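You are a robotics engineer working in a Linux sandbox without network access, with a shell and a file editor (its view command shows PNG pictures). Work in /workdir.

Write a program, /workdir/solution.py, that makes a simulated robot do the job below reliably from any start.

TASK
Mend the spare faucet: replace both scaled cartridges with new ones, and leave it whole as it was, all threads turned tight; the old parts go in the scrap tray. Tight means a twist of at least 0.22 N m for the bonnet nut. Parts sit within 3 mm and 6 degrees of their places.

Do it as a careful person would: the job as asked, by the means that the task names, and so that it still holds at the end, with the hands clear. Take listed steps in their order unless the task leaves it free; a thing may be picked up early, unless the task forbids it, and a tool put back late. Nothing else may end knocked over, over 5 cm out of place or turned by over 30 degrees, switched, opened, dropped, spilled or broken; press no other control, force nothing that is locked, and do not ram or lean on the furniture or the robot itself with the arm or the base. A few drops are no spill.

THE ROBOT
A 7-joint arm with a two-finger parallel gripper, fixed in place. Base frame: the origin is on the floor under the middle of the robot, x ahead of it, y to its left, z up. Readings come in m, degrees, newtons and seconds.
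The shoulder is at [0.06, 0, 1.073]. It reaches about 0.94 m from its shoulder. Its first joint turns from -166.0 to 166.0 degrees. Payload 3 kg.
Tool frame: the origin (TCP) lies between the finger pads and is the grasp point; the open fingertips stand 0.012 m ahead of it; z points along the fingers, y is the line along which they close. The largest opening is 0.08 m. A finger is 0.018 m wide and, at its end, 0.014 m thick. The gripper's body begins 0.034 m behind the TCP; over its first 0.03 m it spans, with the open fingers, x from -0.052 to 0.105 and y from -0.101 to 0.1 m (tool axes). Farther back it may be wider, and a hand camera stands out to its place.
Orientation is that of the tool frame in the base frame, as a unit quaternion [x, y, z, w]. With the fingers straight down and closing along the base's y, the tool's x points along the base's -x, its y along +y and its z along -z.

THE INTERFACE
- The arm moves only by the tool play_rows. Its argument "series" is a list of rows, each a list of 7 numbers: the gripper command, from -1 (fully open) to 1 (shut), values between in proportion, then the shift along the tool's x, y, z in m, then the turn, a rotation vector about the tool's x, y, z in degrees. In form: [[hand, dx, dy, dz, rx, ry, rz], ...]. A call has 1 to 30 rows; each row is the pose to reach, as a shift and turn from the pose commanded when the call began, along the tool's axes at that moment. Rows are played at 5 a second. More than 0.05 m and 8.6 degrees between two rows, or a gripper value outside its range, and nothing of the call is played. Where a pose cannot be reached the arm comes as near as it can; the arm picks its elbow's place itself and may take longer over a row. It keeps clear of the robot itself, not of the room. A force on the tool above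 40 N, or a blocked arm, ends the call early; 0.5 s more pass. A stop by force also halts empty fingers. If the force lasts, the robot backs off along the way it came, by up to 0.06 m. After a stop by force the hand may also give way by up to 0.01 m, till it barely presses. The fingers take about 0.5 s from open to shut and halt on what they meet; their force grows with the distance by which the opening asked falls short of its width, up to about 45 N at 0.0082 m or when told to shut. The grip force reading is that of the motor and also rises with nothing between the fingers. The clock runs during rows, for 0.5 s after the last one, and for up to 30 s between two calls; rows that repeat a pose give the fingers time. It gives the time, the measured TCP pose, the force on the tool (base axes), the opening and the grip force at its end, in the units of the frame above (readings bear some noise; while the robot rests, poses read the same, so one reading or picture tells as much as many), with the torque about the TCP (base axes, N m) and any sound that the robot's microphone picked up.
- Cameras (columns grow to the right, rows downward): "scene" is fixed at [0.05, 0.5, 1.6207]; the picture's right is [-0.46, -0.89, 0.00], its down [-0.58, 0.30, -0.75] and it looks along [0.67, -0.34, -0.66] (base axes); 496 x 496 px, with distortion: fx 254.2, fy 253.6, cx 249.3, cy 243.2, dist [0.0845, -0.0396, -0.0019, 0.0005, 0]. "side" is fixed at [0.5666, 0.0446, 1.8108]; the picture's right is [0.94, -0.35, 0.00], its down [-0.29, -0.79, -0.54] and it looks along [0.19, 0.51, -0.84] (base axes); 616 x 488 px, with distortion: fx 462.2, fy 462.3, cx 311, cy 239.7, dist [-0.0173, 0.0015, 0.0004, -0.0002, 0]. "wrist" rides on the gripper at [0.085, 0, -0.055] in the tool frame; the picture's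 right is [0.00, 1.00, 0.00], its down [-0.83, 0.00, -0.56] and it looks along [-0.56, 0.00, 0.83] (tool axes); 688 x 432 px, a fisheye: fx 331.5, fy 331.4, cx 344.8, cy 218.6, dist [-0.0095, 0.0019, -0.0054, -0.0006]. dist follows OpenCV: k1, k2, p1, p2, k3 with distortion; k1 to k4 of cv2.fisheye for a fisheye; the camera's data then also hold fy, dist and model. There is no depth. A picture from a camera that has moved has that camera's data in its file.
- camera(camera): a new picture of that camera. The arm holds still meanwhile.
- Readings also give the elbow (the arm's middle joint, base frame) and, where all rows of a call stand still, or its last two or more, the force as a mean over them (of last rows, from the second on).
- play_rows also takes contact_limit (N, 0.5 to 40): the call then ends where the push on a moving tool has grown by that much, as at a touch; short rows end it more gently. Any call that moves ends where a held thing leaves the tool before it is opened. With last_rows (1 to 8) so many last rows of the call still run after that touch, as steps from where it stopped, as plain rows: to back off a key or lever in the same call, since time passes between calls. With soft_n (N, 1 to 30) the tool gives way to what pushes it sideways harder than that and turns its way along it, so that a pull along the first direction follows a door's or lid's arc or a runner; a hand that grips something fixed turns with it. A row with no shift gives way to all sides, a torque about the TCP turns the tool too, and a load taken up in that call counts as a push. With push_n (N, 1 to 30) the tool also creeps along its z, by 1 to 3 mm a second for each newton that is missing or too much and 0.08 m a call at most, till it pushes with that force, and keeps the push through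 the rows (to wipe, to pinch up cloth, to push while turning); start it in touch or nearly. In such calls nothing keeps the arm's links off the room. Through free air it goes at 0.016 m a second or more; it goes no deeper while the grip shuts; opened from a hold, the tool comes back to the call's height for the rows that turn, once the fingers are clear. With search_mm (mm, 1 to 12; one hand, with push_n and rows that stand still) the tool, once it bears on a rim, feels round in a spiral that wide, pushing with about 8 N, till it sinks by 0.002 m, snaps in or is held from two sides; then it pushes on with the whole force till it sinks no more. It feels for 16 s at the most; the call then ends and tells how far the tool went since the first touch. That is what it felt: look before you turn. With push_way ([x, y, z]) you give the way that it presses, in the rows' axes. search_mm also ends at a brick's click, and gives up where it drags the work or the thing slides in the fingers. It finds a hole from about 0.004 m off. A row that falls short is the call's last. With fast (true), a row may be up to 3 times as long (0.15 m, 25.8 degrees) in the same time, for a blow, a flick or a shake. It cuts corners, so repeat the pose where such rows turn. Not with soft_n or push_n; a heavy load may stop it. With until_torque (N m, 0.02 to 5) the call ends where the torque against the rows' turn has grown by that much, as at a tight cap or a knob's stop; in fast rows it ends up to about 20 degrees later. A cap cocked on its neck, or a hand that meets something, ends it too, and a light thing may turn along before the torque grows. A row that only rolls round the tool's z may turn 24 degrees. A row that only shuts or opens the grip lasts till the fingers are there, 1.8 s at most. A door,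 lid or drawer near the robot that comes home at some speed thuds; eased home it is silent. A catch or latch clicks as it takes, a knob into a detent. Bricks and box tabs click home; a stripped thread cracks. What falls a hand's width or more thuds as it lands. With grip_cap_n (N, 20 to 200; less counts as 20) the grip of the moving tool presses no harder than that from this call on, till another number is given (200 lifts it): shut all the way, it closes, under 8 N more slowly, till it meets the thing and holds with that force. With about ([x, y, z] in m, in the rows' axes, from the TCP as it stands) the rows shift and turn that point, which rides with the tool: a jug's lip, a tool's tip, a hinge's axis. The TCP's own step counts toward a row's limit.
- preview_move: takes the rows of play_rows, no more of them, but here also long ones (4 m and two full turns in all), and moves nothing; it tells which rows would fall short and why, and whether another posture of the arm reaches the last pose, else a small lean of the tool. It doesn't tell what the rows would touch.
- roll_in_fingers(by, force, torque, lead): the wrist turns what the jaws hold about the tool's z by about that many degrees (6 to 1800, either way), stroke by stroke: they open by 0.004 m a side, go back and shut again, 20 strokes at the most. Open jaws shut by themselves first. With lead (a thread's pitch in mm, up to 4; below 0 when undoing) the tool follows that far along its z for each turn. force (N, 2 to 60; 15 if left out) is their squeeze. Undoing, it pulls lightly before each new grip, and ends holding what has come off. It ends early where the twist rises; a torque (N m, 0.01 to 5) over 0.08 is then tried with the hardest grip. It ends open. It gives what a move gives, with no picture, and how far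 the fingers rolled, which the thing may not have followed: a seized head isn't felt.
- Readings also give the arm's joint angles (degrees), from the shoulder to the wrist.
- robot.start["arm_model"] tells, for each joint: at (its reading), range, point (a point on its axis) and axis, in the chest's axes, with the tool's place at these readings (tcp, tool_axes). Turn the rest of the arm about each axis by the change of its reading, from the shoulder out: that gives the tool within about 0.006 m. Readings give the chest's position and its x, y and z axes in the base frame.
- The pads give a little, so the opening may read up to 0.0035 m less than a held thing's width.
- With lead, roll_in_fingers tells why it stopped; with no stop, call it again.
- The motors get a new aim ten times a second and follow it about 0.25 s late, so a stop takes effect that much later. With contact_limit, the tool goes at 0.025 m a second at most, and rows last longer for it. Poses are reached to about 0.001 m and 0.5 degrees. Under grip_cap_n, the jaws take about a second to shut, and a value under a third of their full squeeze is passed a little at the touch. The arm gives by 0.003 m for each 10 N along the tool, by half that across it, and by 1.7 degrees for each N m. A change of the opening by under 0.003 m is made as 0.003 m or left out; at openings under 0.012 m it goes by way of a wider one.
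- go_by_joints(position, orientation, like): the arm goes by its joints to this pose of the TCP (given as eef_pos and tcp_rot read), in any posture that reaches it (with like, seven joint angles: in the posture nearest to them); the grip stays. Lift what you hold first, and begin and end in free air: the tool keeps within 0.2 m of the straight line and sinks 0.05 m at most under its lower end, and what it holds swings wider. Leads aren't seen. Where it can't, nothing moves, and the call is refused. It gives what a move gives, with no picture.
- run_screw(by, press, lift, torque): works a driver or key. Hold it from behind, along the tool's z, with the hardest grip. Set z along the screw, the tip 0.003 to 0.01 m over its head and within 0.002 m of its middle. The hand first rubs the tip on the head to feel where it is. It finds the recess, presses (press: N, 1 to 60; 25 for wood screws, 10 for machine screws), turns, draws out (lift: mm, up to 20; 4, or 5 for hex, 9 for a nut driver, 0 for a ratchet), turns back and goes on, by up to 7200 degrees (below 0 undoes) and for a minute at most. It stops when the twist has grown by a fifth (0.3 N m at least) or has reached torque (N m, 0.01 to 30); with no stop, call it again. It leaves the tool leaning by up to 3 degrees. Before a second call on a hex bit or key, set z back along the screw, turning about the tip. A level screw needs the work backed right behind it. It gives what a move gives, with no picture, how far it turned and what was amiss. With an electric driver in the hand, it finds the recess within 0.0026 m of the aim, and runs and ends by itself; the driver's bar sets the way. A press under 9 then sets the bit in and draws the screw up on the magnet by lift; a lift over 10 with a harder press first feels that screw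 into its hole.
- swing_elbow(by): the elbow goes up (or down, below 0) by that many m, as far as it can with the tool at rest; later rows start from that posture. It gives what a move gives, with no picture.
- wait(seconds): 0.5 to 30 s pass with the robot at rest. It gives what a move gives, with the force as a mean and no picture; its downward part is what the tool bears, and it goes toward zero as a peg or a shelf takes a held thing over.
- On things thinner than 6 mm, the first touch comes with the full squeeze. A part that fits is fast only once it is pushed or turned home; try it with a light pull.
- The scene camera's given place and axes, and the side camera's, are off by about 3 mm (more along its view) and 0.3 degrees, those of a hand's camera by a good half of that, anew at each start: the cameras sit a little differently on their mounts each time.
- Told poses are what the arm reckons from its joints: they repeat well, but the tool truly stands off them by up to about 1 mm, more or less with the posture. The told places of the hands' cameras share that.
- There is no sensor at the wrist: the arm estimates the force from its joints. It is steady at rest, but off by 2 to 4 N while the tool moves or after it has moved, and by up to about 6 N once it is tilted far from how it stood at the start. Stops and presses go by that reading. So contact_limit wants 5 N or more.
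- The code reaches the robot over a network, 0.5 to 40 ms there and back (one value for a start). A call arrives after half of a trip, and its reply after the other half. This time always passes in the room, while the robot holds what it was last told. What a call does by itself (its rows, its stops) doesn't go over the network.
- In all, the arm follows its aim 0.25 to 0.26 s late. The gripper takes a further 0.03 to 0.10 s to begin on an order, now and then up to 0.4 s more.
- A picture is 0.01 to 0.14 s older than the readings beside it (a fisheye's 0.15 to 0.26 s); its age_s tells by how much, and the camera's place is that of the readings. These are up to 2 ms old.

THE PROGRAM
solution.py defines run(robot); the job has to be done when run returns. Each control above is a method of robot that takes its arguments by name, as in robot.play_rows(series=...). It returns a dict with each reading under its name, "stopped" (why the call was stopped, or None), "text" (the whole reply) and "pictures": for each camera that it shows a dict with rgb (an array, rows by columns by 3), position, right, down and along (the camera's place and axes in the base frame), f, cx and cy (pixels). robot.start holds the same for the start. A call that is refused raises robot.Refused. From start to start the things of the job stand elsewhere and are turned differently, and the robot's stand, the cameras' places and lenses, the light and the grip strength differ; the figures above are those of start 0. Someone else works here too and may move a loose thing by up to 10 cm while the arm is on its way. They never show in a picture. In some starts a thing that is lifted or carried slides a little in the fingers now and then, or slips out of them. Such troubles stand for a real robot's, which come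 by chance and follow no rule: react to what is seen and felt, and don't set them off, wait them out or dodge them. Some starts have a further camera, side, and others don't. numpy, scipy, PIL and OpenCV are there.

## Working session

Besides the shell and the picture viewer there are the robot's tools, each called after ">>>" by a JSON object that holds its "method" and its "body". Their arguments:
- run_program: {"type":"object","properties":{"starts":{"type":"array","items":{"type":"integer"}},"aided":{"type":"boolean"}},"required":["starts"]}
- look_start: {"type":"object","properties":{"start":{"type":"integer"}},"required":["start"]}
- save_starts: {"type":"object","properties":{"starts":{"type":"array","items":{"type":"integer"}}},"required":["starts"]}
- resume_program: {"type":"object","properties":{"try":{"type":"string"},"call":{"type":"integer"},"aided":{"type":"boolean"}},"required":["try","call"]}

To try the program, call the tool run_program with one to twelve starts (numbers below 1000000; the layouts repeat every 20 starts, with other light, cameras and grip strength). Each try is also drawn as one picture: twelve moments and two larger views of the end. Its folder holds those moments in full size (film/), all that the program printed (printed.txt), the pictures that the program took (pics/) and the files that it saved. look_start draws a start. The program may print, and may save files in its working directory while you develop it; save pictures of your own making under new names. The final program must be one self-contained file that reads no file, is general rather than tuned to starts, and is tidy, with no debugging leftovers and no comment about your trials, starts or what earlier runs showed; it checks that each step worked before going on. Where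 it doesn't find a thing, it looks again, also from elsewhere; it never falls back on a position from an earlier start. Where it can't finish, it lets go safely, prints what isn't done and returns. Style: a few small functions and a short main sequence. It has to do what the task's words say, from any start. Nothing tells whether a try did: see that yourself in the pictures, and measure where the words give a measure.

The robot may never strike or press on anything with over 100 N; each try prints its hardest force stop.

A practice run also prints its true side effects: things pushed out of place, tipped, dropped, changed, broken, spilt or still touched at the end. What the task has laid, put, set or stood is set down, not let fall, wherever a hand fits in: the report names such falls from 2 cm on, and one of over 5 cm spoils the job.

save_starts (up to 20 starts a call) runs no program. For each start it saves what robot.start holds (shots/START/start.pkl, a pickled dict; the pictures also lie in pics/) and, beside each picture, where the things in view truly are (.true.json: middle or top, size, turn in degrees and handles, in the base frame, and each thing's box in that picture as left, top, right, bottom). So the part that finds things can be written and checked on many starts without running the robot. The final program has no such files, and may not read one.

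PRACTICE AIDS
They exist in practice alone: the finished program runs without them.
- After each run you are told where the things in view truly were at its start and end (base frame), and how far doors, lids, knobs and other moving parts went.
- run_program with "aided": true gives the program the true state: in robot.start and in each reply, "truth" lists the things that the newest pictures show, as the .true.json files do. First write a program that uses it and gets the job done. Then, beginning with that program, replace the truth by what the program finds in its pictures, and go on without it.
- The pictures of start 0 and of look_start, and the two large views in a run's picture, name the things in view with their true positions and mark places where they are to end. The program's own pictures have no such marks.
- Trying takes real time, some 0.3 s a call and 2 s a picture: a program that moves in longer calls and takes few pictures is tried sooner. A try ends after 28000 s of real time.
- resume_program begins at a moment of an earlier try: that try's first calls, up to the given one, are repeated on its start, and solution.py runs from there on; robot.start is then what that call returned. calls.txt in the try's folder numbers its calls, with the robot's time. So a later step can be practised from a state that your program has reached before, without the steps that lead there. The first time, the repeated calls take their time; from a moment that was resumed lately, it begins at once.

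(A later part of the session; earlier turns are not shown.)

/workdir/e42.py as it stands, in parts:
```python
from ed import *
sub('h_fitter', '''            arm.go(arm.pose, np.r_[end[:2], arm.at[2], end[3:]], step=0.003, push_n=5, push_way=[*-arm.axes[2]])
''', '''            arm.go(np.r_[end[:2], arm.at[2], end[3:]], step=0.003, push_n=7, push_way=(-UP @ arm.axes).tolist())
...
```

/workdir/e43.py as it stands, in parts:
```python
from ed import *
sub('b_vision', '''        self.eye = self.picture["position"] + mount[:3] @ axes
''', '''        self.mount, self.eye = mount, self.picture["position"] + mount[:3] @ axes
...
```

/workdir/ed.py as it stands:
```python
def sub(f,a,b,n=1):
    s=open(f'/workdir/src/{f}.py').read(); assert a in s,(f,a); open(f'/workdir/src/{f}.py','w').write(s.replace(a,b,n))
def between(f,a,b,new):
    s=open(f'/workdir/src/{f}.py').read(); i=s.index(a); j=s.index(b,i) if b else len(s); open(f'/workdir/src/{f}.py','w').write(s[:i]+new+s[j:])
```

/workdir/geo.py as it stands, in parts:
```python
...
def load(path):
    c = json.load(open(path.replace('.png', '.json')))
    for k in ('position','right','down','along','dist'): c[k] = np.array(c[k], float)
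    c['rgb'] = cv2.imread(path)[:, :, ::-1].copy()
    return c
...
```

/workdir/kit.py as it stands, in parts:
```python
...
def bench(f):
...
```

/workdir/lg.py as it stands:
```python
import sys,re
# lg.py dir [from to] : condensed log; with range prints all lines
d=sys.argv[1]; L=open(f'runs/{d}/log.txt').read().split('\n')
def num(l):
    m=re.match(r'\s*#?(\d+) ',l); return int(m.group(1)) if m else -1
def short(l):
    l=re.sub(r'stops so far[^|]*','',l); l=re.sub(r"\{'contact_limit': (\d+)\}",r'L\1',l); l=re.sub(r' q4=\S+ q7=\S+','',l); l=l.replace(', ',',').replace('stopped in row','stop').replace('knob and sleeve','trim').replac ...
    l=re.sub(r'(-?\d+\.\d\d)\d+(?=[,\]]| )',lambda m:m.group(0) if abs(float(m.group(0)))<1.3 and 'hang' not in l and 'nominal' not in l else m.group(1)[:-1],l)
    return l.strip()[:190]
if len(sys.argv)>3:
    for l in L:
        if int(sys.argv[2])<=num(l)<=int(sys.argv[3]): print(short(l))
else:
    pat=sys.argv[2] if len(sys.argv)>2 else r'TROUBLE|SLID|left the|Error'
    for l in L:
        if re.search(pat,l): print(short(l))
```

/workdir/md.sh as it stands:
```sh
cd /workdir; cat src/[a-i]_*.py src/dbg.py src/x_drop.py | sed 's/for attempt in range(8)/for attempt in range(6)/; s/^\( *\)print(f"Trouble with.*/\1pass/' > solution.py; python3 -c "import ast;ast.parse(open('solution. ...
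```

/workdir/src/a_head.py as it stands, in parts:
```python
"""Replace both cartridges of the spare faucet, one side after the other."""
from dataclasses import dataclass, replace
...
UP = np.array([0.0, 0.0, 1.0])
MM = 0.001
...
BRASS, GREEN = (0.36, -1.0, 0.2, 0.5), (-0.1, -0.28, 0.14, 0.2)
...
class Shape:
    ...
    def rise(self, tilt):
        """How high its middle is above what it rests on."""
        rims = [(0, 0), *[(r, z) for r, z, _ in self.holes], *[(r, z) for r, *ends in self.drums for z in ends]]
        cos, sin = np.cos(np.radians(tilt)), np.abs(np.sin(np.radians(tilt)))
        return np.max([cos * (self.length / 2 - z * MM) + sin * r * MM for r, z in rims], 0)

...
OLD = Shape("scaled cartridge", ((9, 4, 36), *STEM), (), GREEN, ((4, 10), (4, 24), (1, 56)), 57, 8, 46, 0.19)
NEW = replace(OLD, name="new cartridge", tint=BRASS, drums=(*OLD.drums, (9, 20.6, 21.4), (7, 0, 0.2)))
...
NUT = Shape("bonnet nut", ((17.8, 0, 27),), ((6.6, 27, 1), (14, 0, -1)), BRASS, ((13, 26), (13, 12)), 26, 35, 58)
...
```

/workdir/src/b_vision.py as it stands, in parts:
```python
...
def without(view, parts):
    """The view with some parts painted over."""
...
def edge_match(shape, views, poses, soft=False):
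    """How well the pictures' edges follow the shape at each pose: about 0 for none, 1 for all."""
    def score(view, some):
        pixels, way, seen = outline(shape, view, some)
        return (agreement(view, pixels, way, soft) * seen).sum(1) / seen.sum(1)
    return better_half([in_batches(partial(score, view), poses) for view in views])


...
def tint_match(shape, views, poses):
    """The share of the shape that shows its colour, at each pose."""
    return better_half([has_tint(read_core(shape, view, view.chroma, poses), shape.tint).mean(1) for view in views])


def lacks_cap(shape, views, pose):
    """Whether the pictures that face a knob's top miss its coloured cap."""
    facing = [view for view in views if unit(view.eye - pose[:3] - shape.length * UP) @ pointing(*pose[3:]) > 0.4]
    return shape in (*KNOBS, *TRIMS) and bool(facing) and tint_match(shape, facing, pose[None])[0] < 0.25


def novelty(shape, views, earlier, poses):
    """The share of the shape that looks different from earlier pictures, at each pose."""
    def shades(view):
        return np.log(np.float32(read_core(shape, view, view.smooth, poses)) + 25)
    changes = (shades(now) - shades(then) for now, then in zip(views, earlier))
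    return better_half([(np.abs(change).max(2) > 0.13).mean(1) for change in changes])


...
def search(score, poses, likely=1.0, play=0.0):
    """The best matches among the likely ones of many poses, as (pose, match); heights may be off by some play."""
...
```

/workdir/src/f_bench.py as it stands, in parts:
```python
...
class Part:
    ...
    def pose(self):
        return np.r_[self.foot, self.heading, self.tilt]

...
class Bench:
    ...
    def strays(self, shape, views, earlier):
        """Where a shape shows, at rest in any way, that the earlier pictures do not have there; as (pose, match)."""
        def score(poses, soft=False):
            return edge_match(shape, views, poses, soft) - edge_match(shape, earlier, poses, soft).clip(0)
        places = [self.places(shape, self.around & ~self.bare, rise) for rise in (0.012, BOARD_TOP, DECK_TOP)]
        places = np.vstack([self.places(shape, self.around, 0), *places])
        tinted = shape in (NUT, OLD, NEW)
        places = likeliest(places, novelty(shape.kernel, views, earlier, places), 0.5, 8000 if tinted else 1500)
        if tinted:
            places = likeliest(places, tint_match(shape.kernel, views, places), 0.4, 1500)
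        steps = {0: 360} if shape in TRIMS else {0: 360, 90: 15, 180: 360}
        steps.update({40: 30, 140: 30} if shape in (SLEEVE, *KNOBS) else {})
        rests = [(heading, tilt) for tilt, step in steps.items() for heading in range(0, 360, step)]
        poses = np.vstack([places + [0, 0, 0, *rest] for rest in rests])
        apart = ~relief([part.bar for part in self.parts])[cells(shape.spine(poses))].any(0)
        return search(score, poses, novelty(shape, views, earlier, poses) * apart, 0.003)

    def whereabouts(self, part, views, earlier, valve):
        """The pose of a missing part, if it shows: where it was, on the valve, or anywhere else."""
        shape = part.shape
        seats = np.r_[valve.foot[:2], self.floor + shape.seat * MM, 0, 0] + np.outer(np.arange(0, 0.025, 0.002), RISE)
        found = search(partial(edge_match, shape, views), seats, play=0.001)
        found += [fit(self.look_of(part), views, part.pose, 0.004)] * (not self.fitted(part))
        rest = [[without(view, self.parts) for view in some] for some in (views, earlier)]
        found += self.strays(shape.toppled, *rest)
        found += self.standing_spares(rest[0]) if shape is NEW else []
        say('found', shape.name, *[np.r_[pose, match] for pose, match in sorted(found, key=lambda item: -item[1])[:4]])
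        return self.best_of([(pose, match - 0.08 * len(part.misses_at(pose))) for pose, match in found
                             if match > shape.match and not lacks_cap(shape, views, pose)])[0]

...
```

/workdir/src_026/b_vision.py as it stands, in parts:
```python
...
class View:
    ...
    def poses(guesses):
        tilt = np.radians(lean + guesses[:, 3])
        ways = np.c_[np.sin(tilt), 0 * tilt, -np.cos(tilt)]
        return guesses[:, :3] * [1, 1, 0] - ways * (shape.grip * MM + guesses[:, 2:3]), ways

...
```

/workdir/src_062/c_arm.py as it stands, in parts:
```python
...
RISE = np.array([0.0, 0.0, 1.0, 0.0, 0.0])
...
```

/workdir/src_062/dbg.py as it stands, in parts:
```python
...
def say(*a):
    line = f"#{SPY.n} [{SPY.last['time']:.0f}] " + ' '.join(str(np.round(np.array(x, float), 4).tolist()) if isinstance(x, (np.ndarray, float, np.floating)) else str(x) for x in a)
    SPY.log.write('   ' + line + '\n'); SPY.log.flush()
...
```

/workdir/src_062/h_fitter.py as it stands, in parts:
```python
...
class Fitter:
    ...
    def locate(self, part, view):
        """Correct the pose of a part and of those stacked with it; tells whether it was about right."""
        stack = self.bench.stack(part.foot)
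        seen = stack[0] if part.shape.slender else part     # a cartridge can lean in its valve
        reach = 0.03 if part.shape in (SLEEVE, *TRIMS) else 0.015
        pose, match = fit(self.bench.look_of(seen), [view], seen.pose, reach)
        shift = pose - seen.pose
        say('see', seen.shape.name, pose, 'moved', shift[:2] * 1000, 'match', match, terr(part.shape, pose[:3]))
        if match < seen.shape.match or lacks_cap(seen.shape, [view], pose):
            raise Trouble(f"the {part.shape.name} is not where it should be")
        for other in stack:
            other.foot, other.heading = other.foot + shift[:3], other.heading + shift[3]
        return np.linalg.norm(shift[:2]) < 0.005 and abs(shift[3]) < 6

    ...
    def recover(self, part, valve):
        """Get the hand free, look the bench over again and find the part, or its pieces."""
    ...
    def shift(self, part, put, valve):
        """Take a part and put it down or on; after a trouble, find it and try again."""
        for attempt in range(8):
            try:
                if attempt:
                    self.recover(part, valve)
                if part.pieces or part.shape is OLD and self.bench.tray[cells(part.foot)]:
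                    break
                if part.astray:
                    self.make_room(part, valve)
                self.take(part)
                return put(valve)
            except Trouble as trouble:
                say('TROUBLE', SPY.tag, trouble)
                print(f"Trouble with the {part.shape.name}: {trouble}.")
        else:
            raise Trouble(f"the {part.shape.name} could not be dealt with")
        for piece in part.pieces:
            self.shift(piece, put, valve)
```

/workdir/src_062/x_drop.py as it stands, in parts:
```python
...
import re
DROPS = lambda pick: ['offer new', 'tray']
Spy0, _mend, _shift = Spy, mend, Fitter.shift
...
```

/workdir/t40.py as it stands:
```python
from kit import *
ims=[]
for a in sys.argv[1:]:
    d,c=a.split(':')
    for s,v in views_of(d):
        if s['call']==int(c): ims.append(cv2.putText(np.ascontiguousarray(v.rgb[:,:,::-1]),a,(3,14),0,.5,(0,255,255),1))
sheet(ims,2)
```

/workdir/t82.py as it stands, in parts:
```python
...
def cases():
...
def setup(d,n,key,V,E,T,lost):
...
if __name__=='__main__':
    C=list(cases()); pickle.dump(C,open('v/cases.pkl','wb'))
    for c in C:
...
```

```bash
cd /workdir; cat > t85.py <<'EOF'
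from t82 import *
C=pickle.load(open('v/cases.pkl','rb'))
for i,c in enumerate(C):
    d,n,key,V,E,T,lost=c
    if i%2!=int(sys.argv[1]): continue
    b,valve,views,earlier,part=setup(*c); sh=part.shape
    rest=[[without(v,b.parts) for v in some] for some in (views,earlier)]
    F=b.strays(sh.toppled,*rest)
    seats = np.r_[valve.foot[:2], b.floor + sh.seat * MM, 0, 0] + np.outer(np.arange(0, 0.025, 0.002), RISE)
    print(d[4:],n,key,lost['tilt'],'seat',[round(max(m for p,m in search(partial(edge_match, sh, vs), seats, play=0.001)),2).item() for vs in (views,rest[0])])
    for p,m in sorted(F,key=lambda f:-f[1])[:3]:
        err=np.linalg.norm(p[:3]+sh.rise(p[4])*UP-lost['centre'])*1000
        print(f"    err {err:4.0f} t{p[4]:3.0f} m {m:.2f} m4 {edge_match(sh,rest[0],p[None])[0]:.2f} tint {tint_match(sh,rest[0],p[None])[0]:.2f} was {tint_match(sh,rest[1],p[None])[0]:.2f} nov {novelty(sh,*rest,p[None])[0]:.2f} softE {edge_match(sh.toppled,rest[1],p[None],True)[0]:.2f}",flush=True)
EOF
python3 t85.py 0 > /tmp/a0 & python3 t85.py 1 > /tmp/a1; wait; cat /tmp/a0 /tmp/a1
```

```text
start11 141 scaled 0 seat [0.12, 0.15]
    err    1 t  0 m 0.48 m4 0.40 tint 1.00 was 0.00 nov 0.98 softE 0.13
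    err  117 t 90 m 0.25 m4 0.12 tint 0.00 was 0.00 nov 1.00 softE 0.10
    err  138 t 90 m 0.23 m4 0.20 tint 0.00 was 0.00 nov 1.00 softE 0.17
start13 144 scaled 90 seat [0.11, 0.18]
    err    4 t 90 m 0.47 m4 0.32 tint 1.00 was 0.00 nov 1.00 softE -0.01
    err   33 t 90 m 0.36 m4 0.30 tint 0.67 was 0.00 nov 1.00 softE 0.05
    err   33 t 90 m 0.36 m4 0.30 tint 0.67 was 0.00 nov 1.00 softE 0.05
start15 143 scaled 0 seat [0.11, 0.12]
    err    1 t  0 m 0.59 m4 0.44 tint 1.00 was 0.00 nov 1.00 softE 0.09
    err    8 t180 m 0.20 m4 0.16 tint 0.78 was 0.00 nov 0.94 softE 0.14
    err   53 t 90 m 0.14 m4 0.09 tint 0.02 was 0.00 nov 1.00 softE 0.10
start18 146 scaled 90 seat [0.08, 0.17]
    err  126 t 90 m 0.28 m4 0.17 tint 0.00 was 0.00 nov 1.00 softE 0.19
    err    3 t 90 m 0.27 m4 0.18 tint 1.00 was 0.00 nov 1.00 softE 0.03
    err  133 t 90 m 0.26 m4 0.14 tint 0.00 was 0.00 nov 1.00 softE 0.11
start18 447 brass 90 seat [0.17, 0.2]
    err    1 t 90 m 0.43 m4 0.28 tint 0.93 was 0.00 nov 1.00 softE 0.03
    err   33 t 90 m 0.27 m4 0.18 tint 0.63 was 0.00 nov 1.00 softE 0.05
    err    5 t 90 m 0.24 m4 0.10 tint 0.54 was 0.00 nov 1.00 softE 0.01
start18 565 brass 90 seat [0.18, 0.21]
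    err    3 t 90 m 0.49 m4 0.39 tint 1.00 was 0.00 nov 1.00 softE 0.04
    err   34 t 90 m 0.32 m4 0.25 tint 0.67 was 0.00 nov 0.67 softE 0.04
    err   98 t 90 m 0.15 m4 0.07 tint 0.00 was 0.16 nov 0.96 softE 0.12
start2 380 brass 90 seat [0.17, 0.19]
    err    1 t 90 m 0.34 m4 0.20 tint 0.77 was 0.00 nov 1.00 softE 0.03
    err  389 t 90 m 0.30 m4 0.20 tint 0.00 was 0.00 nov 0.82 softE 0.09
    err  394 t 90 m 0.25 m4 0.20 tint 0.00 was 0.00 nov 0.95 softE 0.11
start5 320 brass 0 seat [0.19, 0.19]
    err    1 t  0 m 0.41 m4 0.36 tint 0.64 was 0.00 nov 0.99 softE 0.14
    err   65 t 90 m 0.19 m4 0.10 tint 0.00 was 0.13 nov 1.00 softE 0.10
    err   58 t 90 m 0.18 m4 0.08 tint 0.02 was 0.00 nov 1.00 softE 0.05
start7 204 brass 53 seat [0.21, 0.22]
    err   23 t  0 m 0.30 m4 0.26 tint 0.87 was 0.00 nov 0.95 softE 0.02
    err   12 t 90 m 0.26 m4 0.13 tint 0.84 was 0.00 nov 1.00 softE 0.03
    err   32 t180 m 0.18 m4 0.13 tint 0.63 was 0.03 nov 0.80 softE 0.01
start9 411 brass 90 seat [0.21, 0.2]
    err  159 t 90 m 0.21 m4 0.12 tint 0.00 was 0.15 nov 0.98 softE 0.10
    err  179 t 90 m 0.16 m4 0.10 tint 0.00 was 0.09 nov 0.99 softE 0.15
    err  155 t 90 m 0.15 m4 0.07 tint 0.00 was 0.00 nov 1.00 softE 0.07
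start11 320 brass 8 seat [0.21, 0.21]
    err   83 t 90 m 0.19 m4 0.15 tint 0.09 was 0.18 nov 1.00 softE 0.11
    err  120 t 90 m 0.16 m4 0.09 tint 0.10 was 0.26 nov 0.95 softE 0.07
    err   57 t 90 m 0.15 m4 0.07 tint 0.17 was 0.31 nov 1.00 softE 0.05
start13 257 brass 0 seat [0.17, 0.18]
    err    3 t  0 m 0.32 m4 0.24 tint 0.74 was 0.00 nov 0.96 softE 0.04
    err    5 t180 m 0.17 m4 0.13 tint 0.47 was 0.00 nov 0.85 softE 0.03
    err  134 t 90 m 0.16 m4 0.10 tint 0.00 was 0.11 nov 0.99 softE 0.16
start15 201 brass 90 seat [0.17, 0.18]
    err    2 t 90 m 0.30 m4 0.22 tint 0.90 was 0.00 nov 1.00 softE 0.10
    err    2 t 90 m 0.30 m4 0.22 tint 0.90 was 0.00 nov 1.00 softE 0.10
    err    8 t 90 m 0.17 m4 0.09 tint 0.51 was 0.00 nov 0.91 softE 0.02
start18 280 scaled 90 seat [0.08, 0.17]
    err  985 t 90 m 0.23 m4 0.13 tint 0.00 was 0.00 nov 1.00 softE 0.11
    err  967 t 90 m 0.21 m4 0.12 tint 0.00 was 0.00 nov 1.00 softE 0.19
    err  974 t 90 m 0.20 m4 0.15 tint 0.00 was 0.00 nov 1.00 softE 0.18
start18 485 brass 90 seat [0.17, 0.21]
    err    3 t 90 m 0.43 m4 0.29 tint 1.00 was 0.00 nov 1.00 softE 0.00
    err    3 t 90 m 0.43 m4 0.29 tint 1.00 was 0.00 nov 1.00 softE 0.00
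    err   19 t 90 m 0.26 m4 0.16 tint 0.78 was 0.00 nov 1.00 softE 0.00
start2 145 scaled 90 seat [0.1, 0.17]
    err  316 t 90 m 0.25 m4 0.16 tint 0.00 was 0.00 nov 1.00 softE 0.17
    err  321 t 90 m 0.22 m4 0.17 tint 0.00 was 0.00 nov 1.00 softE 0.22
    err  329 t 90 m 0.21 m4 0.13 tint 0.00 was 0.00 nov 1.00 softE 0.08
start5 144 scaled 83 seat [0.11, 0.16]
    err   33 t 90 m 0.29 m4 0.24 tint 0.72 was 0.19 nov 0.64 softE -0.00
    err  126 t 90 m 0.25 m4 0.15 tint 0.00 was 0.00 nov 1.00 softE 0.12
    err   18 t 90 m 0.22 m4 0.18 tint 0.94 was 0.19 nov 0.95 softE -0.02
start7 141 scaled 1 seat [0.44, 0.31]
    err   75 t 90 m 0.19 m4 0.15 tint 0.16 was 0.00 nov 0.99 softE 0.09
    err   60 t 90 m 0.19 m4 0.11 tint 0.11 was 0.00 nov 0.88 softE 0.15
    err   63 t 90 m 0.19 m4 0.15 tint 0.11 was 0.00 nov 0.99 softE 0.12
start9 141 scaled 90 seat [0.12, 0.17]
    err 1025 t 90 m 0.31 m4 0.14 tint 0.00 was 0.00 nov 1.00 softE 0.10
    err 1017 t 90 m 0.29 m4 0.17 tint 0.00 was 0.00 nov 1.00 softE 0.18
    err 1023 t 90 m 0.25 m4 0.13 tint 0.00 was 0.00 nov 0.88 softE 0.16
```

```bash
cd /workdir; cat > e44.py <<'EOF'
from ed import *
sub('f_bench', '''        tinted = shape in (NUT, OLD, NEW)
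''', '''        tinted = shape.tint in (BRASS, GREEN)
''')
sub('f_bench', '''        return search(score, poses, novelty(shape, views, earlier, poses) * apart, 0.003)
''', '''        likely = novelty(shape, views, earlier, poses) * colouring(shape, views, poses)
        return search(score, poses, likely * apart, 0.003)
''')
sub('f_bench', '''        say('found', shape.name''', '''        found = [(pose, match * colouring(shape, views, pose[None])[0]) for pose, match in found]
        say('found', shape.name''')
sub('b_vision', '''def lacks_cap(''', '''def colouring(shape, views, poses):
    """How far colour bears out each pose of a cartridge, whose edges alone tell little; 1 for other shapes."""
    return np.minimum(1.15 * tint_match(shape, views, poses), 1) if shape.slender else np.ones(len(poses))


def lacks_cap(''')
EOF
PYTHONPATH=. python3 e44.py; python3 t84.py 0 > /tmp/a0 & python3 t84.py 1 > /tmp/a1; wait; cat /tmp/a0 /tmp/a1 | sed 's/ cartridge//' | cut -c1-130
```

```text
062_start11 141 scaled [0.609, 0.414, 0.94] 0 ERR 1.0 5s 
     scaled [0.61 0.413 0.906 0. 0. 0.477] [ 0.603 0.412 0.903 0. 180. 0.191] [ 0.617 0.408 0.905 327.75 90. 0.107] [ 0.622 0.412 
062_start13 144 scaled [0.498, 0.403, 0.869] 90 ERR 4.0 6s 
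     scaled [ 0.5 0.402 0.864 173.25 90. 0.469] [ 0.53 0.399 0.864 -6.75 90. 0.273] [ 0.53 0.399 0.864 353.25 90. 0.273] [ 0.498 0
062_start15 143 scaled [0.584, 0.385, 0.94] 0 ERR 1.0 5s 
     scaled [0.583 0.384 0.905 0. 0. 0.589] [ 0.578 0.388 0.91 0. 180. 0.181] [ 0.599 0.396 0.902 40.5 90. 0.148] [ 0.572 0.377 0.
062_start18 146 scaled [0.596, 0.303, 0.869] 90 ERR 3.0 6s 
     scaled [ 0.595 0.301 0.862 76.5 90. 0.266] [ 0.587 0.272 0.863 255.75 90. 0.155] [ 0.595 0.306 0.856 255.75 90. 0.135] [ 0.57
062_start18 447 brass [0.613, 0.397, 0.869] 90 ERR 1.0 10s 
     new [ 0.613 0.398 0.86 314.25 90. 0.429] [ 0.591 0.421 0.86 132.75 90. 0.196] [ 0.612 0.393 0.858 133.5 90. 0.148] [ 0.582 0.
062_start18 565 brass [0.622, 0.332, 0.869] 90 ERR 3.0 10s 
     new [ 0.625 0.332 0.859 125.25 90. 0.492] [ 0.644 0.306 0.857 306. 90. 0.246] [ 0.624 0.333 0.858 318.75 90. 0.13 ] [0.506 0.
062_start2 380 brass [0.458, 0.641, 0.869] 90 ERR 1.0 9s 
     new [ 0.458 0.642 0.86 329.25 90. 0.297] [ 0.458 0.642 0.859 -30.75 90. 0.296] [ 0.431 0.659 0.858 150. 90. 0.125] [0.494 0.5
062_start5 320 brass [0.507, 0.492, 0.94] 0 ERR 1.0 7s 
     new [0.507 0.492 0.906 0. 0. 0.318] [0.521 0.474 0.907 0. 0. 0.146] [ 0.514 0.495 0.9 0. 180. 0.117] [ 0.512 0.496 0.912 45.7
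062_start7 204 brass [0.531, 0.406, 0.887] 53 ERR 23.0 7s 
     new [0.508 0.403 0.85 0. 0. 0.303] [ 0.532 0.408 0.867 15. 90. 0.254] [0.508 0.403 0.859 0. 0. 0.234] [0.508 0.399 0.865 0. 0
062_start9 411 brass [0.457, 0.545, 0.869] 90 ERR 12.0 8s 
     new [ 0.459 0.551 0.85 95.25 90. 0.238] [0.46 0.513 0.86 0. 0. 0.126] [0.543 0.445 0.906 0. 0. 0.113] [ 0.461 0.545 0.856 285
062_start11 320 brass [0.624, 0.516, 0.958] 8 ERR None 5s 
     new [0.627 0.517 0.922 0. 0. 0.18 ] [0.496 0.144 0.86 0. 0. 0.07 ] [0.473 0.145 0.86 0. 0. 0.058] [0.692 0.144 0.86 0. 0. 0.0
062_start13 257 brass [0.517, 0.55, 0.894] 0 ERR 3.0 6s 
     new [0.518 0.55 0.857 0. 0. 0.324] [0.517 0.55 0.86 0. 0. 0.272] [0.52 0.548 0.866 0. 0. 0.13 ] [ 0.514 0.547 0.861 0. 180. 0
062_start15 201 brass [0.6, 0.484, 0.869] 90 ERR 2.0 10s 
     new [ 0.599 0.483 0.862 342.75 90. 0.305] [ 0.599 0.483 0.862 -17.25 90. 0.305] [0.938 0.223 0.86 0. 0. 0.136] [0.941 0.223 0
062_start18 280 scaled [0.145, 0.133, 0.055] 90 ERR None 3s 
     scaled [0.507 0.417 0.921 0. 0. 0. ] [0.2 0.203 0.86 0. 0. 0. ]
062_start18 485 brass [0.605, 0.403, 0.869] 90 ERR 3.0 11s 
     new [ 0.608 0.403 0.858 337.5 90. 0.426] [ 0.608 0.403 0.858 -22.5 90. 0.426] [ 0.592 0.4 0.874 337.5 90. 0.232] [ 0.584 0.41
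062_start2 145 scaled [0.561, 0.252, 0.869] 90 ERR None 4s 
     scaled [ 0.564 0.254 0.859 265.5 90. 0.071] [0.493 0.57 0.924 0. 0. 0. ] [0.207 0.201 0.86 0. 0. 0. ]
062_start5 144 scaled [0.637, 0.375, 0.888] 83 ERR 33.0 7s 
     scaled [ 0.656 0.402 0.877 60.75 90. 0.241] [ 0.652 0.397 0.878 60.75 90. 0.239] [ 0.651 0.384 0.873 242.25 90. 0.224] [ 0.66
062_start7 141 scaled [0.594, 0.377, 0.958] 1 ERR 1.0 6s 
     scaled [0.593 0.376 0.923 0. 0. 0.44 ] [ 0.752 0.341 0.865 81.75 90. 0.053] [ 0.626 0.383 0.907 271.5 90. 0.052] [0.618 0.396
062_start9 141 scaled [0.098, 0.396, 0.009] 90 ERR None 2s 
     scaled [0.543 0.445 0.922 0. 0. 0. ] [0.204 0.198 0.86 0. 0. 0. ]
```

```bash
cd /workdir; cat > e45.py <<'EOF'
from ed import *
sub('b_vision', '1.15 * tint_match', '1.25 * tint_match')
sub('f_bench', '''            return edge_match(shape, views, poses, soft) - edge_match(shape, earlier, poses, soft).clip(0)
''', '''            gain = edge_match(shape, views, poses, soft) - edge_match(shape, earlier, poses, soft).clip(0)
            return gain * (poses[:, 2] > self.floor - 0.003)
''')
EOF
PYTHONPATH=. python3 e45.py; python3 lg.py 062_start18 447 460 | grep -v "recover"; echo; python3 lg.py 062_start18 485 537 | grep -v "recover" | grep "^#" ; python3 lg.py 062_start18 565 574
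```

```text
#447 [744] found new [0.6133,0.3983,0.8597,314.25,90.0,0.2481] [0.5059,0.4171,0.9063,0.0,0.0,0.1744] [0.591,0.4212,0.8593,134.25,90.0,0.1657] [0.5772,0.4673,0.8758,316.5,90.0,0.1511]
#447 [744] grip new [0.6035,0.4083,0.8774,-25.75,15.0] 4 part [0.6133,0.3983,0.8597,314.25,90.0]
448 [771.5] grasp new n=1  p=[0.4761,0.3112,1.0821] yaw=133.5 lean=0.3 F=[0.7,-1.0,1.4] Mz=-0.04 w=0.0531 gf=0.1
449 [776.5] grasp new n=22  p=[0.6042,0.4082,0.906] yaw=-26.2 lean=15.3 F=[0.2,-2.3,-0.7] Mz=-0.07 w=0.0531 gf=0.0
450 [777.2] grasp new n=1  p=[0.6027,0.4083,0.905] yaw=-25.6 lean=14.8 F=[0.9,-2.1,-0.7] Mz=-0.08 w=0.0531 gf=0.0
#451 [777] see new [0.6148,0.3963,0.8597,314.25,90.0] moved [1.5,-1.9] match 0.4167 ERR [1.8,-0.7,24.9] t90
452 [778.5] grasp new n=2 L12 p=[0.6052,0.4064,0.8969] yaw=-25.5 lean=15.1 F=[0.4,-1.6,0.5] Mz=0.08 w=0.0531 gf=0.0
453 [781.2] grasp new n=11 L8 p=[0.6048,0.4066,0.878] yaw=-26.0 lean=14.9 F=[1.3,-2.3,0.3] Mz=-0.02 w=0.0531 gf=0.0
454 [782.2] grasp new n=1  p=[0.6047,0.4066,0.8778] yaw=-26.0 lean=14.9 F=[1.4,-2.4,0.3] Mz=0.01 w=0.0168 gf=39.4
455 [783.4] lift new n=2 L35 p=[0.6048,0.4066,0.8894] yaw=-25.9 lean=15.0 F=[0.5,-2.1,0.0] Mz=-0.12 w=0.0168 gf=39.1
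456 [784.5] lift new n=3  p=[0.6047,0.4064,0.9102] yaw=-25.9 lean=14.8 F=[0.2,-0.6,-0.7] Mz=-0.09 w=0.0168 gf=39.1
#457 [784] nominal [-15.4,-0.0,5.2] -75.0 ERR [3.0,-1.5,0.1] t90
#457 [784] hang new [0.3,3.1,-3.8] 0.3059
#457 [784] SLID
#457 [784] spot new [0.6,0.1,0.8597,-85.9,14.9] room 1 t90
#457 [784] hazard 0.0307
458 [793.7] set new n=22  p=[0.6055,0.4062,0.961] yaw=-26.2 lean=14.7 F=[0.8,-1.6,1.2] Mz=-0.18 w=0.0 gf=28.6 stop 4: the held thing left the tool; the commanded pose is now the measured one
#458 [794] TROUBLE set new the part slipped out of the fingers

#485 [822] found new [0.608,0.4035,0.8563,337.5,90.0,0.2724] [0.6121,0.4003,0.8597,338.5,90.0,0.2499] [0.5059,0.4164,0.9068,0.0,0.0,0.1736] [0.3605,0.0903,0.8597,0.0,0.0,0.1383]
#485 [822] grip new [0.5951,0.4089,0.8774,-22.5,15.0] 4 part [0.608,0.4035,0.8597,337.5,90.0]
#489 [858] see new [0.6068,0.4029,0.8597,336.25,90.0] moved [-1.25,-0.625] match 0.3884 ERR [1.8,-0.1,24.9] t90
#496 [867] nominal [-15.2,-0.0,4.3] -74.7 ERR [0.5,-0.5,0.2] t90
#496 [867] hang new [0.5,-0.8,-1.6] 0.3771
#496 [867] spot new [0.6075,0.1075,0.8597,-83.7,15.2] room 1 t90
#496 [867] hazard 0.0979
#499 [884] nominal [-15.2,0.0,4.3] -74.7 ERR [0.6,-0.7,-0.4] t90
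#499 [884] hang new [0.1,0.1,-5.25] 0.3065
#499 [884] SLID
#502 [888] gap [1.0732,-1.2488,25.8]
#503 [889] spot new [0.405,0.5875,0.8597,66.0,10.0] room 0 t90
#507 [909] nominal [-14.7,0.0,5.7] -79.9 ERR [0.4,-0.1,-1.7] t85
#507 [909] hang new [0.0,-0.9,-0.1] 0.3276
#509 [913] gap [0.0012,0.2604,1.6]
#512 [914] see new [0.405,0.5878,0.8597,65.2,90.0] moved [0.0,0.3125] match 0.3024 ERR [0.0,0.8,24.9] t90
#512 [914] grip new [0.4146,0.6087,0.876,65.2,-5.0] 4 part [0.405,0.5878,0.8597,65.2,90.0]
#515 [917] see new [0.4045,0.5879,0.8597,65.7,90.0] moved [-0.5,0.125] match 0.328 ERR [-0.5,0.9,24.9] t90
#522 [926] nominal [23.7,0.0,5.0] -95.1 ERR [-0.2,1.0,-0.4] t90
#522 [926] hang new [0.1,0.3,-1.6] 0.3537
#522 [926] spot new [0.6225,0.3325,0.8597,125.7,-5.1] room 0 t90
#522 [926] hazard 0.2858
#525 [945] nominal [23.7,-0.0,5.0] -95.1 ERR [0.0,-0.2,1.5] t86
#525 [945] hang new [0.0,2.25,0.25] 0.3831
#525 [945] SLID
#527 [949] gap [-0.2692,0.4789,-2.45]
#530 [951] see new [0.6228,0.3314,0.8597,125.4,90.0] moved [0.25,-1.0625] match 0.29 ERR [0.8,-0.6,24.9] t90
#530 [951] grip new [0.6309,0.32,0.876,145.4,5.0] 3 part [0.6228,0.3314,0.8597,125.4,90.0]
#531 [953] hazard 0.2736
#533 [954] see new [0.6215,0.3328,0.8597,125.4,90.0] moved [-1.25,1.3] match 0.2609 ERR [-0.5,0.8,24.9] t90
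#537 [961] TROUBLE grasp new the fingers did not get down to the new
#565 [992] found new [0.6235,0.332,0.8597,125.4,90.0,0.3945] [0.6245,0.332,0.8586,125.25,90.0,0.3879] [0.6465,0.3055,0.8533,303.75,90.0,0.244] [0.589,0.4742,0.8608,284.25,90.0,0.1869]
#565 [992] grip new [0.6316,0.3206,0.876,-34.5,-5.0] 3 part [0.6235,0.332,0.8597,125.4,90.0]
566 [1016.8] grasp new n=1  p=[0.4767,0.3115,1.0816] yaw=133.2 lean=0.0 F=[1.0,-2.1,3.0] Mz=-0.03 w=0.0538 gf=0.1
567 [1021.8] grasp new n=22  p=[0.6248,0.3199,0.9562] yaw=-27.3 lean=-4.8 F=[1.4,-2.2,1.4] Mz=0.07 w=0.0538 gf=0.2
568 [1024.1] grasp new n=9  p=[0.6317,0.3203,0.9059] yaw=-34.3 lean=-5.1 F=[-0.5,-2.2,1.4] Mz=0.0 w=0.0538 gf=0.0
#569 [1024] see new [0.6247,0.3303,0.8597,125.4,90.0] moved [1.1875,-1.75] match 0.4707 ERR [2.7,-1.7,24.9] t90
570 [1025.5] grasp new n=2 L12 p=[0.6325,0.3194,0.898] yaw=-34.6 lean=-4.8 F=[0.9,-0.3,2.3] Mz=0.08 w=0.0538 gf=0.1
571 [1026.4] grasp new n=2 L12 p=[0.6325,0.3194,0.8981] yaw=-34.6 lean=-4.8 F=[0.9,-0.4,2.3] Mz=0.08 w=0.0538 gf=0.1
572 [1028.7] grasp new n=12 L8 p=[0.6333,0.3186,0.8891] yaw=-34.6 lean=-5.2 F=[1.4,-0.8,2.9] Mz=0.03 w=0.0538 gf=0.0 stop 9: TOUCH
573 [1029.9] grasp new n=9 L8 p=[0.6333,0.3188,0.8891] yaw=-34.6 lean=-5.2 F=[1.0,0.1,2.1] Mz=0.03 w=0.0538 gf=0.1 stop 3: TOUCH
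#573 [1030] TROUBLE grasp new the fingers did not get down to the new
574 [1030.8] recover n=1  p=[0.6333,0.3188,0.8891] yaw=-34.6 lean=-5.2 F=[1.4,0.0,1.7] Mz=0.0 w=0.0667 gf=0.1
```

```bash
cd /workdir; cat > e46.py <<'EOF'
from ed import *
sub('h_fitter', '''                if attempt:
                    self.recover(part, valve)''', '''                if attempt or not (part.pieces or part in self.bench.parts):
                    self.recover(part, valve)''')
EOF
PYTHONPATH=. python3 e46.py; python3 lg.py 062_start11 'grip scaled|see scaled' | head -14; python3 t40.py 062_start11:144 062_start11:204
```

```text
#99 [175] grip scaled [0.6285,0.5177,0.9634,30.3,0.0] 2 part [0.6285,0.5177,0.9064,0.0,0.0]
#141 [243] grip scaled [0.6093,0.4132,0.9634,85.3,0.0] 3 part [0.6093,0.4132,0.9064,0.0,0.0]
#144 [262] see scaled [0.6095,0.4134,0.9064,0.0,0.0] moved [0.25,0.125] match 0.1787 ERR [0.5,-0.6,0.6] t0
#171 [297] grip scaled [0.6091,0.4131,0.9634,85.3,0.0] 3 part [0.6091,0.4131,0.9064,0.0,0.0]
#174 [318] see scaled [0.6089,0.4129,0.9064,0.0,0.0] moved [-0.125,-0.1875] match 0.1605 ERR [-0.1,-1.1,0.6] t0
#201 [354] grip scaled [0.6095,0.4131,0.9634,85.3,0.0] 3 part [0.6095,0.4131,0.9064,0.0,0.0]
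#204 [374] see scaled [0.6087,0.4134,0.9064,0.0,0.0] moved [-0.8125,0.25] match 0.1545 ERR [-0.3,-0.6,0.6] t0
#231 [410] grip scaled [0.6097,0.4127,0.9634,85.3,0.0] 3 part [0.6097,0.4127,0.9064,0.0,0.0]
#234 [430] see scaled [0.6094,0.4124,0.9064,0.0,0.0] moved [-0.25,-0.3125] match 0.1618 ERR [0.4,-1.6,0.6] t0
#261 [468] grip scaled [0.6089,0.4134,0.9634,90.3,0.0] 3 part [0.6089,0.4134,0.9064,0.0,0.0]
#264 [486] see scaled [0.6084,0.4156,0.9064,0.0,0.0] moved [-0.5625,2.25] match 0.1559 ERR [-0.6,1.6,0.6] t0
```

View /workdir/v/a.png

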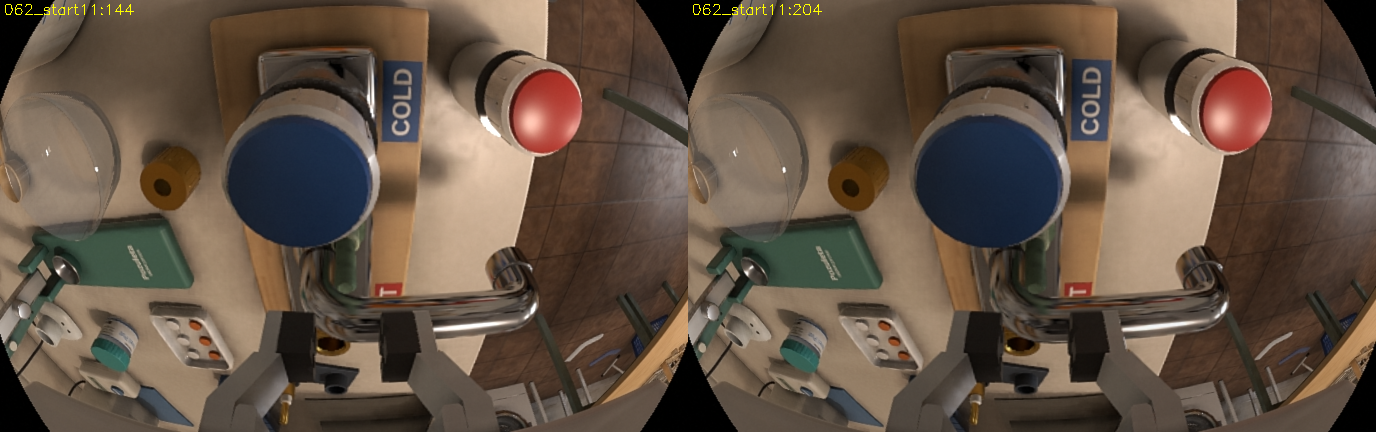

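```bash
cd /workdir; cat > e47.py <<'EOF'
from ed import *
sub('h_fitter', '''        if match < seen.shape.match or lacks_cap(seen.shape, [view], pose):
''', '''        share = 0.7 if part.astray and np.linalg.norm(shift[:2]) < 0.002 else 1     # a stray part may be half hidden
        if match < share * seen.shape.match or lacks_cap(seen.shape, [view], pose):
''')
EOF
PYTHONPATH=. python3 e47.py; sed -i "s/^DROPS = lambda pick: \['offer new', 'tray'\]/DROPS = lambda pick: ['offer new', pick('set bonnet', 'offer bonnet')]/" src/x_drop.py; ./md.sh
```

```text
1799 solution.py
```

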